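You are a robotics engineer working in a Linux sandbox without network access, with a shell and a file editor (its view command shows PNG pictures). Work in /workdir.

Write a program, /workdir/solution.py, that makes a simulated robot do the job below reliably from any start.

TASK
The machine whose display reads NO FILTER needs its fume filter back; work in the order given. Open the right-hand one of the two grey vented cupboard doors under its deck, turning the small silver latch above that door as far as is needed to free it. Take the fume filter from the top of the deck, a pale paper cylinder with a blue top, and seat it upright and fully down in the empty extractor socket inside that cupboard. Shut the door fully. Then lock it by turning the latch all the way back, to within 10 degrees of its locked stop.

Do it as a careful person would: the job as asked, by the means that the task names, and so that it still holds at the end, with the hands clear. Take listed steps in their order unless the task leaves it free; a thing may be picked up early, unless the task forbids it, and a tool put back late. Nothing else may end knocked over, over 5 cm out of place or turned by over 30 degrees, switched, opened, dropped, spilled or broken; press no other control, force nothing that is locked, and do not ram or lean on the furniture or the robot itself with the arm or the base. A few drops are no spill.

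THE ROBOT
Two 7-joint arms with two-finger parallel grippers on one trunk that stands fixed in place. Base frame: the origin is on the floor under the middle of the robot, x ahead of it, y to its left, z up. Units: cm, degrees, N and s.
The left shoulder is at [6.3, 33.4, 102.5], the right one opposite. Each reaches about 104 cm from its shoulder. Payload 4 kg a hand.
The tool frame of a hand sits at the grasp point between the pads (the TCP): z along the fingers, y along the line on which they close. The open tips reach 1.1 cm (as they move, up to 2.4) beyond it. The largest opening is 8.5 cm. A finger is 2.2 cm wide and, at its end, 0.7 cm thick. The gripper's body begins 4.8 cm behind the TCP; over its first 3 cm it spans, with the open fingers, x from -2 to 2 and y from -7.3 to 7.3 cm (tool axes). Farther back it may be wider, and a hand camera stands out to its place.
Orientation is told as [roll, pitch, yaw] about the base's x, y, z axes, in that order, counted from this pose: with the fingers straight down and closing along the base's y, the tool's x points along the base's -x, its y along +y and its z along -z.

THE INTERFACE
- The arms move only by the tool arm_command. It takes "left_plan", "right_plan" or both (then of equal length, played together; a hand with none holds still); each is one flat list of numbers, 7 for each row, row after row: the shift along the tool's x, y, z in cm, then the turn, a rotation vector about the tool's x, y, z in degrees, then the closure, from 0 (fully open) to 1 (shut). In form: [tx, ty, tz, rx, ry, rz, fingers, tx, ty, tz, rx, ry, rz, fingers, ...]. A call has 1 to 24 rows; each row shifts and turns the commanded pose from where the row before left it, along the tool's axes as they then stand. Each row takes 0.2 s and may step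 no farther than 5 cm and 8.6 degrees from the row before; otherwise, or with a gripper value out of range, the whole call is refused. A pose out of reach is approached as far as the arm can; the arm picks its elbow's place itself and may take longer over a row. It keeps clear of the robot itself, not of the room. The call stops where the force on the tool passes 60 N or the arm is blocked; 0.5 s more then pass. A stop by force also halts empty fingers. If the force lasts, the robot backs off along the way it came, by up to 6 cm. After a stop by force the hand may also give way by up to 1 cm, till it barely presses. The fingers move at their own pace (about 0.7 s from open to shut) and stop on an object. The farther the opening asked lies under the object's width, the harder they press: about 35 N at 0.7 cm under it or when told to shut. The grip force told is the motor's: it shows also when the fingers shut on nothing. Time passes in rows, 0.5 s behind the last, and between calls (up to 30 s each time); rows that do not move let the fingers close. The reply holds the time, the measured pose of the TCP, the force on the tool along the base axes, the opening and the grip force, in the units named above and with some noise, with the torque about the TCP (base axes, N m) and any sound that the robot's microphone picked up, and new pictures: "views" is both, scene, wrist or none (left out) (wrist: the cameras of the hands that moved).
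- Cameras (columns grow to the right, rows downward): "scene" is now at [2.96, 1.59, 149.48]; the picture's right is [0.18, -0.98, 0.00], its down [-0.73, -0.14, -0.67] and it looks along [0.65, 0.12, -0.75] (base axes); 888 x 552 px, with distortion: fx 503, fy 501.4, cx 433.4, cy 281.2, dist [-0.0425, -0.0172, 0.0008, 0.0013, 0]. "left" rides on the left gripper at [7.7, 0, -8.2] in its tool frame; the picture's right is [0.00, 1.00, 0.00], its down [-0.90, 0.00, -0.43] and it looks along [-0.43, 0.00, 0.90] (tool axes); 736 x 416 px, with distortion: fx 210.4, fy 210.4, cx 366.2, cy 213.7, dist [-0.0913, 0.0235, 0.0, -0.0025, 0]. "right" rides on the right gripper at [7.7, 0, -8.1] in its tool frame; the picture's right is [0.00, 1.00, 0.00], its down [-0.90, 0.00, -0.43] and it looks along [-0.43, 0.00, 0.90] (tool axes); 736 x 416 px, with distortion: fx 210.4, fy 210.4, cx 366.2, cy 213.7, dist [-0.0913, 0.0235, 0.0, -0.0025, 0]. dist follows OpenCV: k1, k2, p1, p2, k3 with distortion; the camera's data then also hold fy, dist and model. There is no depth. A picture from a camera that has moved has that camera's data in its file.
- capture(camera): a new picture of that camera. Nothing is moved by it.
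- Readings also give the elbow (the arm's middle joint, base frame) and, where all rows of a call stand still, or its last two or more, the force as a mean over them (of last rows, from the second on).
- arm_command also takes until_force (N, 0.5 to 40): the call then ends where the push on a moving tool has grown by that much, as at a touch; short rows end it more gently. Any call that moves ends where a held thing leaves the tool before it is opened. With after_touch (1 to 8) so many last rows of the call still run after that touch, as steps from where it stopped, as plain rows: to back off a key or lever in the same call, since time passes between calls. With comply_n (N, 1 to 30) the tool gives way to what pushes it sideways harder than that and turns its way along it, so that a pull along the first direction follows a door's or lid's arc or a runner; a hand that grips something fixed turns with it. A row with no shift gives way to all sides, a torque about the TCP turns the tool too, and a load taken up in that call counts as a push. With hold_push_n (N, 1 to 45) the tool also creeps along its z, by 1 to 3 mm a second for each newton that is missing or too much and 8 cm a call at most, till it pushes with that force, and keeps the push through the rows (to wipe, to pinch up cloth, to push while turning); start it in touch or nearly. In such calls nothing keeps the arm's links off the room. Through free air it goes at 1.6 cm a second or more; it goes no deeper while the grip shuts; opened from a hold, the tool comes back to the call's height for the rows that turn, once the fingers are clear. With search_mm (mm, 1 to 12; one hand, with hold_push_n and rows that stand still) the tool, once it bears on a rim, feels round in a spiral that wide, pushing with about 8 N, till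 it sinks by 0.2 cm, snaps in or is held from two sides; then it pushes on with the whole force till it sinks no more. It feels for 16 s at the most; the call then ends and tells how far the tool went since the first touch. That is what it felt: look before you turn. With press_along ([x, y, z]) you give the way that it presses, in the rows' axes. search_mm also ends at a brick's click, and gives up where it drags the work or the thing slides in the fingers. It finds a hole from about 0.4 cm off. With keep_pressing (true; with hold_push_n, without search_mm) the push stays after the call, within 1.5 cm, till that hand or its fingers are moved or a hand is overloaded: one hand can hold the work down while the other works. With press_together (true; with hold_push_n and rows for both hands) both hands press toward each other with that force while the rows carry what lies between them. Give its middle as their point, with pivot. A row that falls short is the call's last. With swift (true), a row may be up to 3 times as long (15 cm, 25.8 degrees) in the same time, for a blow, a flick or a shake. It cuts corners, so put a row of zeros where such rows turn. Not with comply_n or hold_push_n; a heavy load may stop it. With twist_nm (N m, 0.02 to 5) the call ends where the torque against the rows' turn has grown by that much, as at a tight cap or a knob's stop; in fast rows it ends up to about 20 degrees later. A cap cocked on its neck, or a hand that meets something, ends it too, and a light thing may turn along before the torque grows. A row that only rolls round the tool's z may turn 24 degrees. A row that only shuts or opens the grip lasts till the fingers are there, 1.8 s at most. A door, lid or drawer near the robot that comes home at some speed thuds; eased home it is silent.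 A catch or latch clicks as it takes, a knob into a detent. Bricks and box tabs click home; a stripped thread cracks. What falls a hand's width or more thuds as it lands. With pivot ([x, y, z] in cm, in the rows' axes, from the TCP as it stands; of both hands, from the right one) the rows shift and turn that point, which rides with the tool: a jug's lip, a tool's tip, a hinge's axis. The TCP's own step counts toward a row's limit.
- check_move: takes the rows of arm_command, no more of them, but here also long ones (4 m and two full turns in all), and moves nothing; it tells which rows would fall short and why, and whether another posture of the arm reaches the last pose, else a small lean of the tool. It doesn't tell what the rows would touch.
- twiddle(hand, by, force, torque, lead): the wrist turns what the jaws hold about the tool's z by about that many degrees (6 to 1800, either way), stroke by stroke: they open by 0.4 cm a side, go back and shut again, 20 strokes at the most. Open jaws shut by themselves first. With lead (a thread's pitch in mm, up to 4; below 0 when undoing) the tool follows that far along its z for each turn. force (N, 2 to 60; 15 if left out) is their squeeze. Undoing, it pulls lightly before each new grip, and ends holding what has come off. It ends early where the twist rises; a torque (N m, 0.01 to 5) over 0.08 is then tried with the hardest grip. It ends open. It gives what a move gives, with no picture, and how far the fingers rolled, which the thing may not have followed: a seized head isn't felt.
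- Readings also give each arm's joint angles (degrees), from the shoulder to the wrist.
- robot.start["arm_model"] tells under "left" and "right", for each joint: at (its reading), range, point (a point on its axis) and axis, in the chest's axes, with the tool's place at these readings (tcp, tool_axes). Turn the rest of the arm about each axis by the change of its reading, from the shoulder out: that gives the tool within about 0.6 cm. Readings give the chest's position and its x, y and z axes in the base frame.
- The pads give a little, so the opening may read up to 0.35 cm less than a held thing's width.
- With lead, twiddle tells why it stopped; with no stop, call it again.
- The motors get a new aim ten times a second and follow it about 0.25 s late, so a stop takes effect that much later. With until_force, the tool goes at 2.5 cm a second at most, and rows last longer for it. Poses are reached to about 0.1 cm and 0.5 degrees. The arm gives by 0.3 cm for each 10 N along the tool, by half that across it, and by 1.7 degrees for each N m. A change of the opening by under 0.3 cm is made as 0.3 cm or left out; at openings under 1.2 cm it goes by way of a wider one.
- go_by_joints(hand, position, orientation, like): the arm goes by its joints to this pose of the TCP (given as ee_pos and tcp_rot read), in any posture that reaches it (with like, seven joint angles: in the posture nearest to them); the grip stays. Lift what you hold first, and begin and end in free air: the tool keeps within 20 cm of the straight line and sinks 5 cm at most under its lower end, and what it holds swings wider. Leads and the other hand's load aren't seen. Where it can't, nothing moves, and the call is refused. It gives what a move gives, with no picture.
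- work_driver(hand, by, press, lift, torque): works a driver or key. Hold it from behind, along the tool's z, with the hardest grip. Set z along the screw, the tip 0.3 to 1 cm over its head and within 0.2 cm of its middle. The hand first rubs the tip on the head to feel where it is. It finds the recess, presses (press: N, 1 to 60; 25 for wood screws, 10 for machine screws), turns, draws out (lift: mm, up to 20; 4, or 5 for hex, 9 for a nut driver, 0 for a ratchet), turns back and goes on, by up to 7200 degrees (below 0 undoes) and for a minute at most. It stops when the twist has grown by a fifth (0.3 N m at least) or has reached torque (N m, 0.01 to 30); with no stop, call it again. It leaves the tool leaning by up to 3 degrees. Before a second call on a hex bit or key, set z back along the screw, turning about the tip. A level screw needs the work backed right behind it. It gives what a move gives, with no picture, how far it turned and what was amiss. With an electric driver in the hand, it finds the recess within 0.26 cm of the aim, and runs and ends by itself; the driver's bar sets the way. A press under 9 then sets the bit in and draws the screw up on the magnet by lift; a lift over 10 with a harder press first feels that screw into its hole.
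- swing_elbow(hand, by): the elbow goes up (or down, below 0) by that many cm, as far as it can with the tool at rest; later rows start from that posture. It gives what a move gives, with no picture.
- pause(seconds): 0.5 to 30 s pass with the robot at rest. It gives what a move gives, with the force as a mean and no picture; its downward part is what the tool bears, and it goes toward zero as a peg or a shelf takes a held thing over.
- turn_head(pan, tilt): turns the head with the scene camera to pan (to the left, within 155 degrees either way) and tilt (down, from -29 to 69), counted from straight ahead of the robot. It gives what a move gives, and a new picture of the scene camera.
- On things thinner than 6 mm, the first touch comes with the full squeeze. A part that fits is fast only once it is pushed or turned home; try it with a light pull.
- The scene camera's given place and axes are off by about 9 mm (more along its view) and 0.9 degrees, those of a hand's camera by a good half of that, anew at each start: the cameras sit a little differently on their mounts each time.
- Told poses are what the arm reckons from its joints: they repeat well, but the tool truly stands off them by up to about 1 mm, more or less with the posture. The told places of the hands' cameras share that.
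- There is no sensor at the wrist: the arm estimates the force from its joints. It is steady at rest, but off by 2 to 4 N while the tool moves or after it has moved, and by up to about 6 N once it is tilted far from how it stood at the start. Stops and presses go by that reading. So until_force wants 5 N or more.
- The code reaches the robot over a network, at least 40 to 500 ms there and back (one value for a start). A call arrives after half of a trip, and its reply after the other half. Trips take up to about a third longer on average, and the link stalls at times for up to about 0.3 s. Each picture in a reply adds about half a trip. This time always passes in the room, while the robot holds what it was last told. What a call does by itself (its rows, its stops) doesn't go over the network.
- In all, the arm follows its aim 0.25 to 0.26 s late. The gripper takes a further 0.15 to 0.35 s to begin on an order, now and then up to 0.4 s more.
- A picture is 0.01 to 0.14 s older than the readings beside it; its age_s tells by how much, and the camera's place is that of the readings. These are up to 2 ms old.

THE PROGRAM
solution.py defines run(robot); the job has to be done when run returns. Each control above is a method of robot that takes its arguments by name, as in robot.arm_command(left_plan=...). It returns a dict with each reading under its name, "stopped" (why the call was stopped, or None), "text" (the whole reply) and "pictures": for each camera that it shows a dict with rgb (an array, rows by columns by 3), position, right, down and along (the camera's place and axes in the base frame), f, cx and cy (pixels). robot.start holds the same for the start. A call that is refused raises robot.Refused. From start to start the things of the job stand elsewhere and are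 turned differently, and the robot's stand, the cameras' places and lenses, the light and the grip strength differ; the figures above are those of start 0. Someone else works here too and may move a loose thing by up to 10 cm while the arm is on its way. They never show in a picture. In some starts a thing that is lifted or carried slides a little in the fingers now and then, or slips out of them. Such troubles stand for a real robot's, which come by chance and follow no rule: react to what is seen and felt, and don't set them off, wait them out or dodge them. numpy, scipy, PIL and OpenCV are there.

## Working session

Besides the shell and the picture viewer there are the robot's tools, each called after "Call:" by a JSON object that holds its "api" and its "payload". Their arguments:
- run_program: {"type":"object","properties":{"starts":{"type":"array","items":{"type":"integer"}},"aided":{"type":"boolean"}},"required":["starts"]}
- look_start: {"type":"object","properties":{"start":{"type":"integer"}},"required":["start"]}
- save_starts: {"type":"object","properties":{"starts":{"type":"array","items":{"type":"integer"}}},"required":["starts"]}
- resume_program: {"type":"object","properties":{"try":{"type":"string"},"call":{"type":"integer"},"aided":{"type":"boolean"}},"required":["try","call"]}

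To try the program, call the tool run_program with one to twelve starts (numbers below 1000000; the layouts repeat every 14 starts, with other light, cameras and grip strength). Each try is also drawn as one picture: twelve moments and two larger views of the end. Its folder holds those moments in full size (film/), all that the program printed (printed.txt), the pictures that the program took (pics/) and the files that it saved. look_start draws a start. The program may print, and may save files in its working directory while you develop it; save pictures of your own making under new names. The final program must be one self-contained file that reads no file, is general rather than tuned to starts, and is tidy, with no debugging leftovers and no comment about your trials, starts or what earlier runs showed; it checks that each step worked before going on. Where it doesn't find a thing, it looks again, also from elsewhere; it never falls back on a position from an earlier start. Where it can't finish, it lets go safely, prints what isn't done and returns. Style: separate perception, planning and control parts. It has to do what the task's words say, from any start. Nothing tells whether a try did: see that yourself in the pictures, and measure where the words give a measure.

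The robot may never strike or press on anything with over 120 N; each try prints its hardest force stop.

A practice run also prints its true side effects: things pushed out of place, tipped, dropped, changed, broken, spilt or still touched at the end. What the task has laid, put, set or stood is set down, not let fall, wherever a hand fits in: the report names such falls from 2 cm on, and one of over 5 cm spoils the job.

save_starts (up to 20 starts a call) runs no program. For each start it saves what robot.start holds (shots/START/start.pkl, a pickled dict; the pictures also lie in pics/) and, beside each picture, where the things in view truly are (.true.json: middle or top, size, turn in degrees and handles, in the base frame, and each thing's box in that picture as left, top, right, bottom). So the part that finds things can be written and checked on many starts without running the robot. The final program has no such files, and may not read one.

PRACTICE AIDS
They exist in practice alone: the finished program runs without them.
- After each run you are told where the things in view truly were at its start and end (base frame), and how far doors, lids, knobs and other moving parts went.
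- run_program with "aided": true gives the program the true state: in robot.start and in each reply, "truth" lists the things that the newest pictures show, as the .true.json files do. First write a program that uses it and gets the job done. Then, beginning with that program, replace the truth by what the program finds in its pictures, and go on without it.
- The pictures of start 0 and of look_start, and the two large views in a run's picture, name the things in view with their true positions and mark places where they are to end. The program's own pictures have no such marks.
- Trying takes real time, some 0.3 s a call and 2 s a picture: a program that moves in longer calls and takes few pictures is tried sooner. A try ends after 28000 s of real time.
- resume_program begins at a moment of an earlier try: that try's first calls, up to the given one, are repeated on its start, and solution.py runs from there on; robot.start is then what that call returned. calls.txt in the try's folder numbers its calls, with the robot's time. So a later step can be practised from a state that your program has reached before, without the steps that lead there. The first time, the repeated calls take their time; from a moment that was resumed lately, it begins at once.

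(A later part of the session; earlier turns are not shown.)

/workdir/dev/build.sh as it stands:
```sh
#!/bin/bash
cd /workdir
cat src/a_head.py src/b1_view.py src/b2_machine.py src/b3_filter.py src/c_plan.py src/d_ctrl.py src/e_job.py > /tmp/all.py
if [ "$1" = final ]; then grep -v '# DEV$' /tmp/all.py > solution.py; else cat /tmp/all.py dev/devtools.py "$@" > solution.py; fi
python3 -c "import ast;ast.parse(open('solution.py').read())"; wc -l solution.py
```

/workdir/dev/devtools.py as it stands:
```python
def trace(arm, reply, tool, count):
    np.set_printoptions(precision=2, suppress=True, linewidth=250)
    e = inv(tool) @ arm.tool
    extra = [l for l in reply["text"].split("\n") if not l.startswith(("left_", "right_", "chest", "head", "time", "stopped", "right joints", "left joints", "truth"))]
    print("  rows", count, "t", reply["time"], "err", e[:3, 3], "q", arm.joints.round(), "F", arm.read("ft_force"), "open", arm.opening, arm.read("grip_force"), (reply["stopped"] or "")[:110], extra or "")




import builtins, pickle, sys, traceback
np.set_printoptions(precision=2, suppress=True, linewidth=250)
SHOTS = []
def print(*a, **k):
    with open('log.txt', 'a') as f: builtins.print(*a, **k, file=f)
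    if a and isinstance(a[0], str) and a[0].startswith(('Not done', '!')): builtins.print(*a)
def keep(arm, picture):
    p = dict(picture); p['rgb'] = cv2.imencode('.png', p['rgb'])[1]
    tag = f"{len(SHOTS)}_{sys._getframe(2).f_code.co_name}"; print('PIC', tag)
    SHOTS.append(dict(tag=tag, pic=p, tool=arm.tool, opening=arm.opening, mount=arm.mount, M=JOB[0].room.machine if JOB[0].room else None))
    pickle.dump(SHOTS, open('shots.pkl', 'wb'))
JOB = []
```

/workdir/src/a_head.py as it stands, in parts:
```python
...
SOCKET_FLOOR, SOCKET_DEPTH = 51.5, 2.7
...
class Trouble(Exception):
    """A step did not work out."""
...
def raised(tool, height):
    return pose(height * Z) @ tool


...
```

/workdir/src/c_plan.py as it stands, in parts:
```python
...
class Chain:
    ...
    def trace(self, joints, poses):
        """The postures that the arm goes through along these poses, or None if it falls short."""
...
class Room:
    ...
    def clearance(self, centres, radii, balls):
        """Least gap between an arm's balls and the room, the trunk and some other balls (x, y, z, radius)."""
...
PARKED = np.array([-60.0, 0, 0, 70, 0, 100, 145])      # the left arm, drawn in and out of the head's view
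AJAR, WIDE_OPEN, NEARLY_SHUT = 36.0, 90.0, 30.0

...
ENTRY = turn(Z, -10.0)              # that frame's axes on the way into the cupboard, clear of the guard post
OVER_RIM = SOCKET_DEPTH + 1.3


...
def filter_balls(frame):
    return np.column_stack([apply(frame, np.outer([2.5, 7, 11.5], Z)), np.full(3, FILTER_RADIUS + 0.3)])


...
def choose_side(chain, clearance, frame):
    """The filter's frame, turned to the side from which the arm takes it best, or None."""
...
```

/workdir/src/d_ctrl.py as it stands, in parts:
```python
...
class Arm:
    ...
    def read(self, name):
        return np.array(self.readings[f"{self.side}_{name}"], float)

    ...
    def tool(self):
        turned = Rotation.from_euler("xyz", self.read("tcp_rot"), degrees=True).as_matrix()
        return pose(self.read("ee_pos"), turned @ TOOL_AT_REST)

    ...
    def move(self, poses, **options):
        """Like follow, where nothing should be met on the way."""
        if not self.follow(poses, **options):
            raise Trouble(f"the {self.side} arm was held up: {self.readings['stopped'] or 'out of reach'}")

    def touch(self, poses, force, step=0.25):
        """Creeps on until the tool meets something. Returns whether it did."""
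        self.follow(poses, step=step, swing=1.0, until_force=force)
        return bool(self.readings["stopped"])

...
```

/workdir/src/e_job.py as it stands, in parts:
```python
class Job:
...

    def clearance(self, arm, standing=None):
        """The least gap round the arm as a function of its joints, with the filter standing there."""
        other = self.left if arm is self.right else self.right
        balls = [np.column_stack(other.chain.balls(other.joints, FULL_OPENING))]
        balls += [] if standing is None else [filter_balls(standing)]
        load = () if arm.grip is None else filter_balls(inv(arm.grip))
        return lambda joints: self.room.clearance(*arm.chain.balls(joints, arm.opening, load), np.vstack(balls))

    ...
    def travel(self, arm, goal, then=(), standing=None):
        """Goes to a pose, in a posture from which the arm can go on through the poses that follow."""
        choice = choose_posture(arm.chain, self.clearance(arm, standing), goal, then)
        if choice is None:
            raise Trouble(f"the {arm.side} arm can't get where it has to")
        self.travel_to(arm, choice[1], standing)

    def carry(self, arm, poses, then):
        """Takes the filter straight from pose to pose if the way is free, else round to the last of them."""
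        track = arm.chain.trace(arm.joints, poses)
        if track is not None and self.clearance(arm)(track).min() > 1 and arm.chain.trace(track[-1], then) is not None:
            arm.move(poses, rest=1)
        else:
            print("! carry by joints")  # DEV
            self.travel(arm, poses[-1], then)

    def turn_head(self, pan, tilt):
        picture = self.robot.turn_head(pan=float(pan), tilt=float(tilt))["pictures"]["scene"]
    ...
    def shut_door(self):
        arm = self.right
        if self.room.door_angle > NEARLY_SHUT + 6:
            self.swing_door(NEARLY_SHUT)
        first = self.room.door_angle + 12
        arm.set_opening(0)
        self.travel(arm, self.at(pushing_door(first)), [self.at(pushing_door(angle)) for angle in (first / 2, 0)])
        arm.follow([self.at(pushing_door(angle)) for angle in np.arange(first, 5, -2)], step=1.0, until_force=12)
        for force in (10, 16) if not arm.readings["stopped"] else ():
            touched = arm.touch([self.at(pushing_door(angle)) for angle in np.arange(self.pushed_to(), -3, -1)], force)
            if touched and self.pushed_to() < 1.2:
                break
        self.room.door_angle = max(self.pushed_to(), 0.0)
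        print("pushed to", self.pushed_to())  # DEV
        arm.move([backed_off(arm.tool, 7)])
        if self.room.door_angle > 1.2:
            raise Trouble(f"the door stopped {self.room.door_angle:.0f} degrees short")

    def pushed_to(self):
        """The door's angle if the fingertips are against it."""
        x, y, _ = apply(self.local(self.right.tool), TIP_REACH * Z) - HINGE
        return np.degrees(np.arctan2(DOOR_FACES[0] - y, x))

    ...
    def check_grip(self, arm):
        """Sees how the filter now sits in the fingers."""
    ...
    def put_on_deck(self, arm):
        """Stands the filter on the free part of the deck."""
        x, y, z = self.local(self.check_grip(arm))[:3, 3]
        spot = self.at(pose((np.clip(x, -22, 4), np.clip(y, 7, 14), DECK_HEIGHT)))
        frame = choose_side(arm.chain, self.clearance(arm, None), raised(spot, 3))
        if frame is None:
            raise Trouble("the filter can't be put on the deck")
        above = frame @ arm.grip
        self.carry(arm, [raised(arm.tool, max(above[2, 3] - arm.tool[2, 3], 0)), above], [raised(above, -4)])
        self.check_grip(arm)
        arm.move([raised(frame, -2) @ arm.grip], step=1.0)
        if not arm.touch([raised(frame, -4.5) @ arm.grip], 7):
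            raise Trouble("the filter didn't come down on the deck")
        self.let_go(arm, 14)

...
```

View /workdir/pics/z.png

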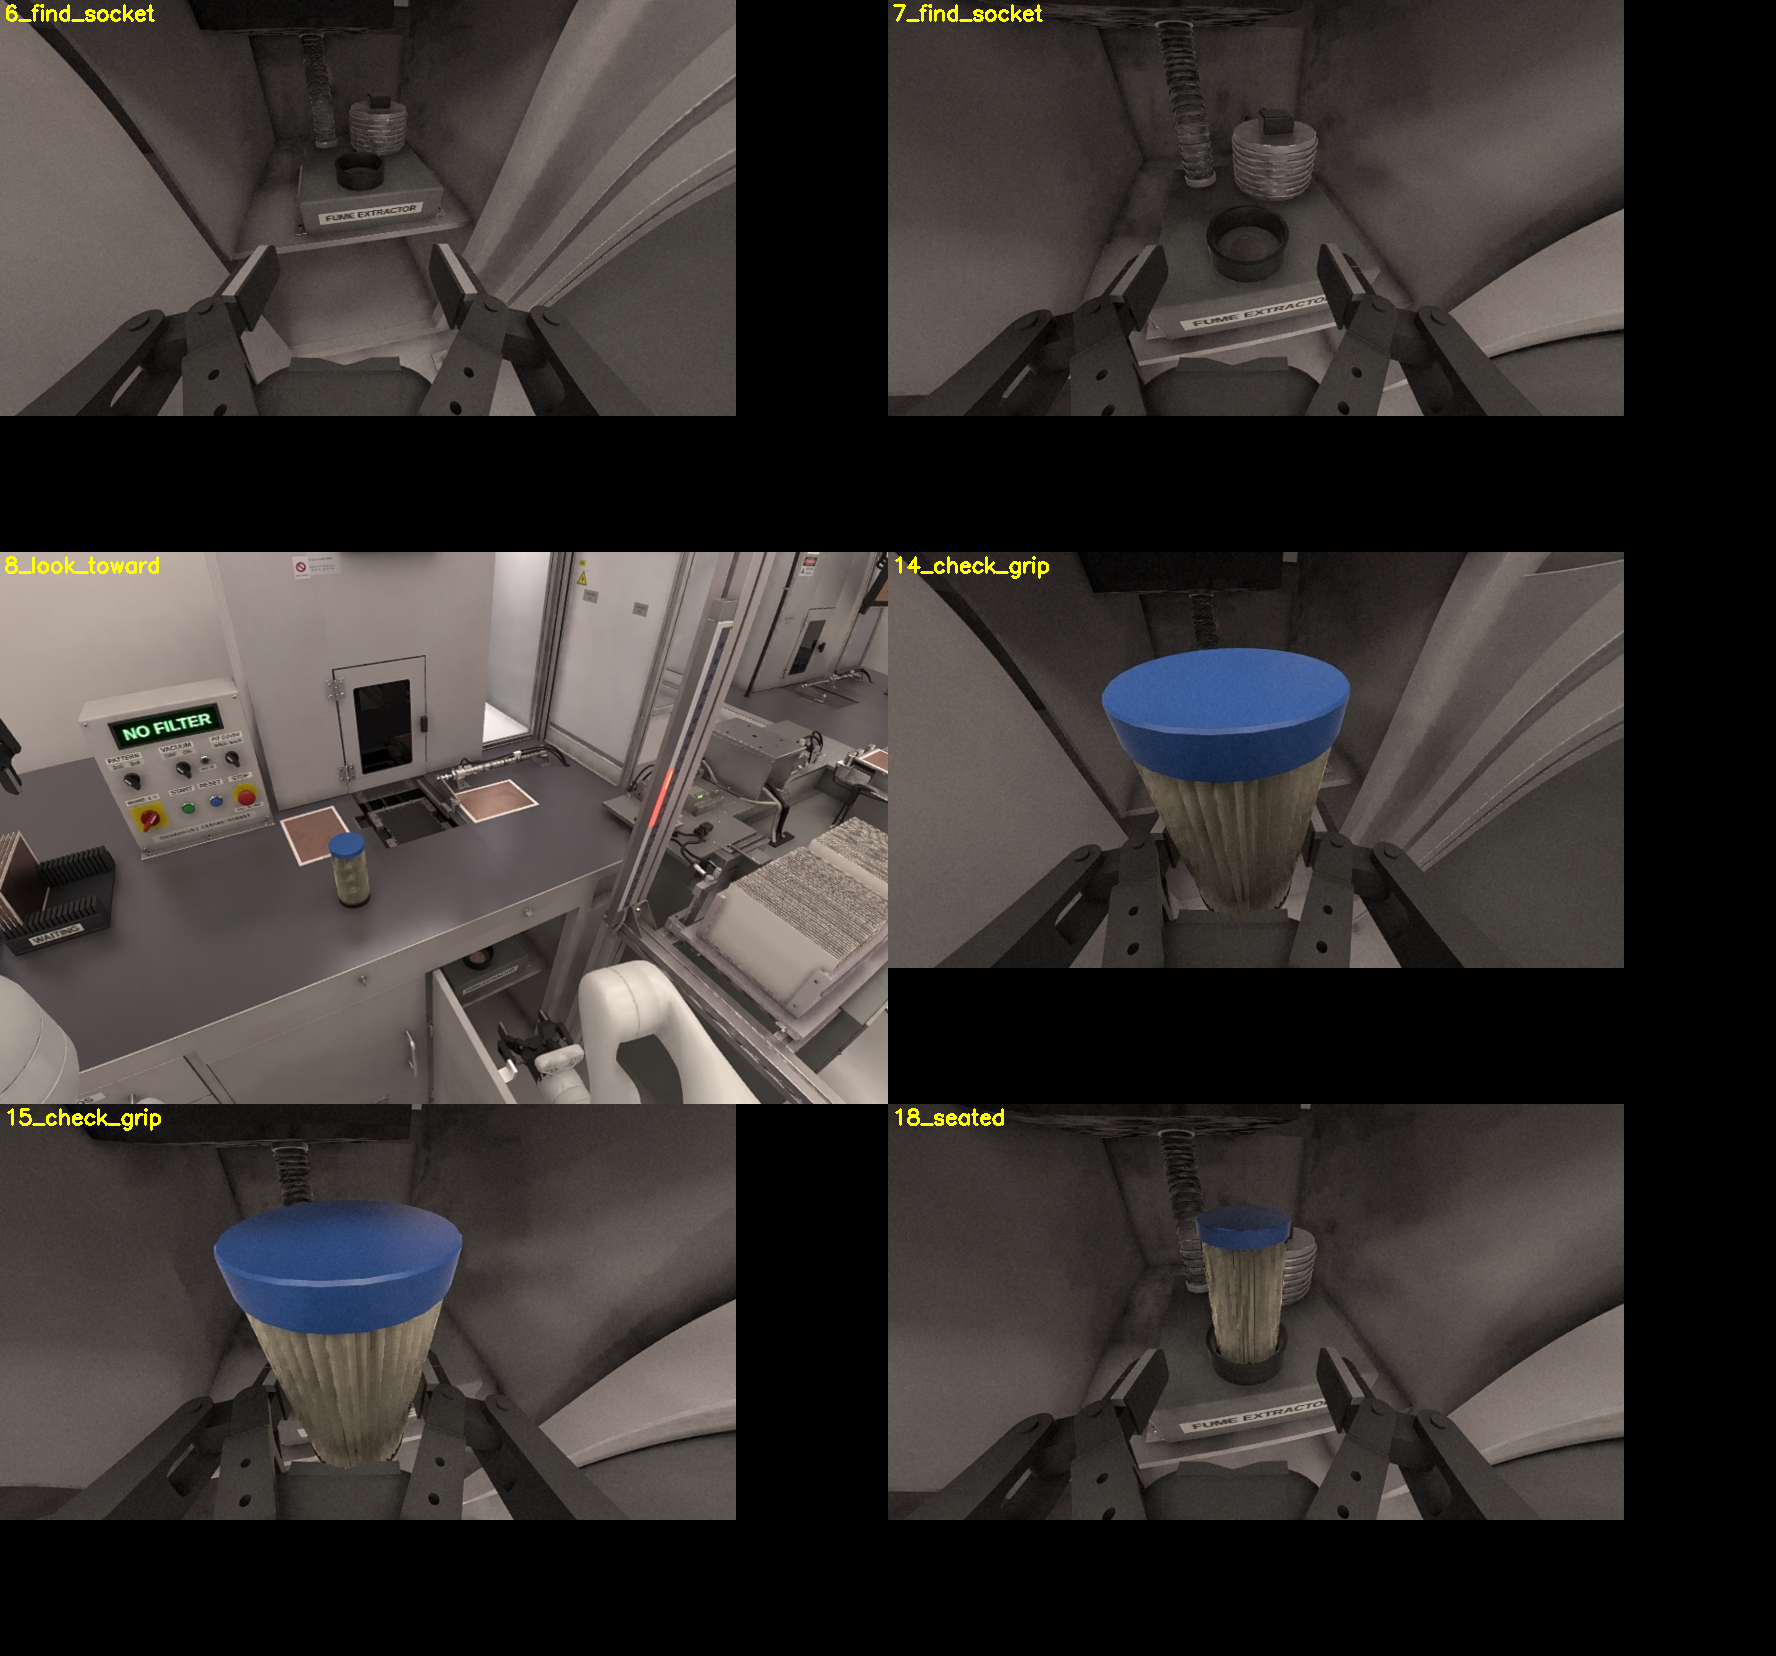

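```bash
cd /workdir; python3 - <<'EOF'
import re
p='src/e_job.py'; s=open(p).read()
def rep(a,b):
    global s
    assert s.count(a)==1,(s.count(a),a)
    s=s.replace(a,b)
rep('''    def clearance(self, arm, standing=None):
''','''    def clearance(self, arm, standing=None, loaded=True):
''')
rep('''load = () if arm.grip is None else filter_balls(inv(arm.grip))''','''load = filter_balls(inv(arm.grip)) if loaded and arm.grip is not None else ()''')
rep('''        track = arm.chain.trace(arm.joints, poses)
        if track is not None and self.clearance(arm)(track).min() > 1 and arm.chain.trace(track[-1], then) is not None:
            arm.move(poses, rest=1)
        else:
            print("! carry by joints")  # DEV
            self.travel(arm, poses[-1], then)
''','''        track = arm.chain.trace(arm.joints, poses)
        if track is not None and arm.chain.trace(track[-1], then) is not None:
            gaps = self.clearance(arm)(track)
            if gaps.min() > min(1, gaps[0] - 0.3):
                return arm.move(poses, rest=1)
        print("! carry by joints")  # DEV
        self.travel(arm, poses[-1], then)
''')
rep('''            if touched and self.pushed_to() < 1.2:
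                break
''','''            if touched and self.pushed_to() < SHUT:
                break
''')
rep('''        if self.room.door_angle > 1.2:
''','''        if self.room.door_angle > SHUT:
''')
rep('''        frame = choose_side(arm.chain, self.clearance(arm, None), raised(spot, 3))
        if frame is None:
            raise Trouble("the filter can't be put on the deck")
        above = frame @ arm.grip
        self.carry(arm, [raised(arm.tool, max(above[2, 3] - arm.tool[2, 3], 0)), above], [raised(above, -4)])
        self.check_grip(arm)
        arm.move([raised(frame, -2) @ arm.grip], step=1.0)
        if not arm.touch([raised(frame, -4.5) @ arm.grip], 7):
''','''        frame = choose_side(arm.chain, self.clearance(arm, loaded=False), spot)
        if frame is None:
            raise Trouble("the filter can't be put on the deck")
        above = raised(frame, LIFT) @ arm.grip
        self.carry(arm, [raised(arm.tool, max(above[2, 3] - arm.tool[2, 3], 0)), above], [frame @ arm.grip])
        self.check_grip(arm)
        arm.move([raised(frame, 1) @ arm.grip], step=1.0)
        if not arm.touch([raised(frame, -1.5) @ arm.grip], 7):
''')
open(p,'w').write(s)
p='src/c_plan.py'; s=open(p).read()
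rep('AJAR, WIDE_OPEN, NEARLY_SHUT = 36.0, 90.0, 30.0','AJAR, WIDE_OPEN, NEARLY_SHUT, SHUT = 36.0, 90.0, 30.0, 2.2')
rep('OVER_RIM = SOCKET_DEPTH + 1.3','OVER_RIM = SOCKET_DEPTH + 1.3\nLIFT = 3.0                          # how high the filter is carried over the deck')
open(p,'w').write(s)
EOF
dev/build.sh
```

```text
1255 solution.py
```

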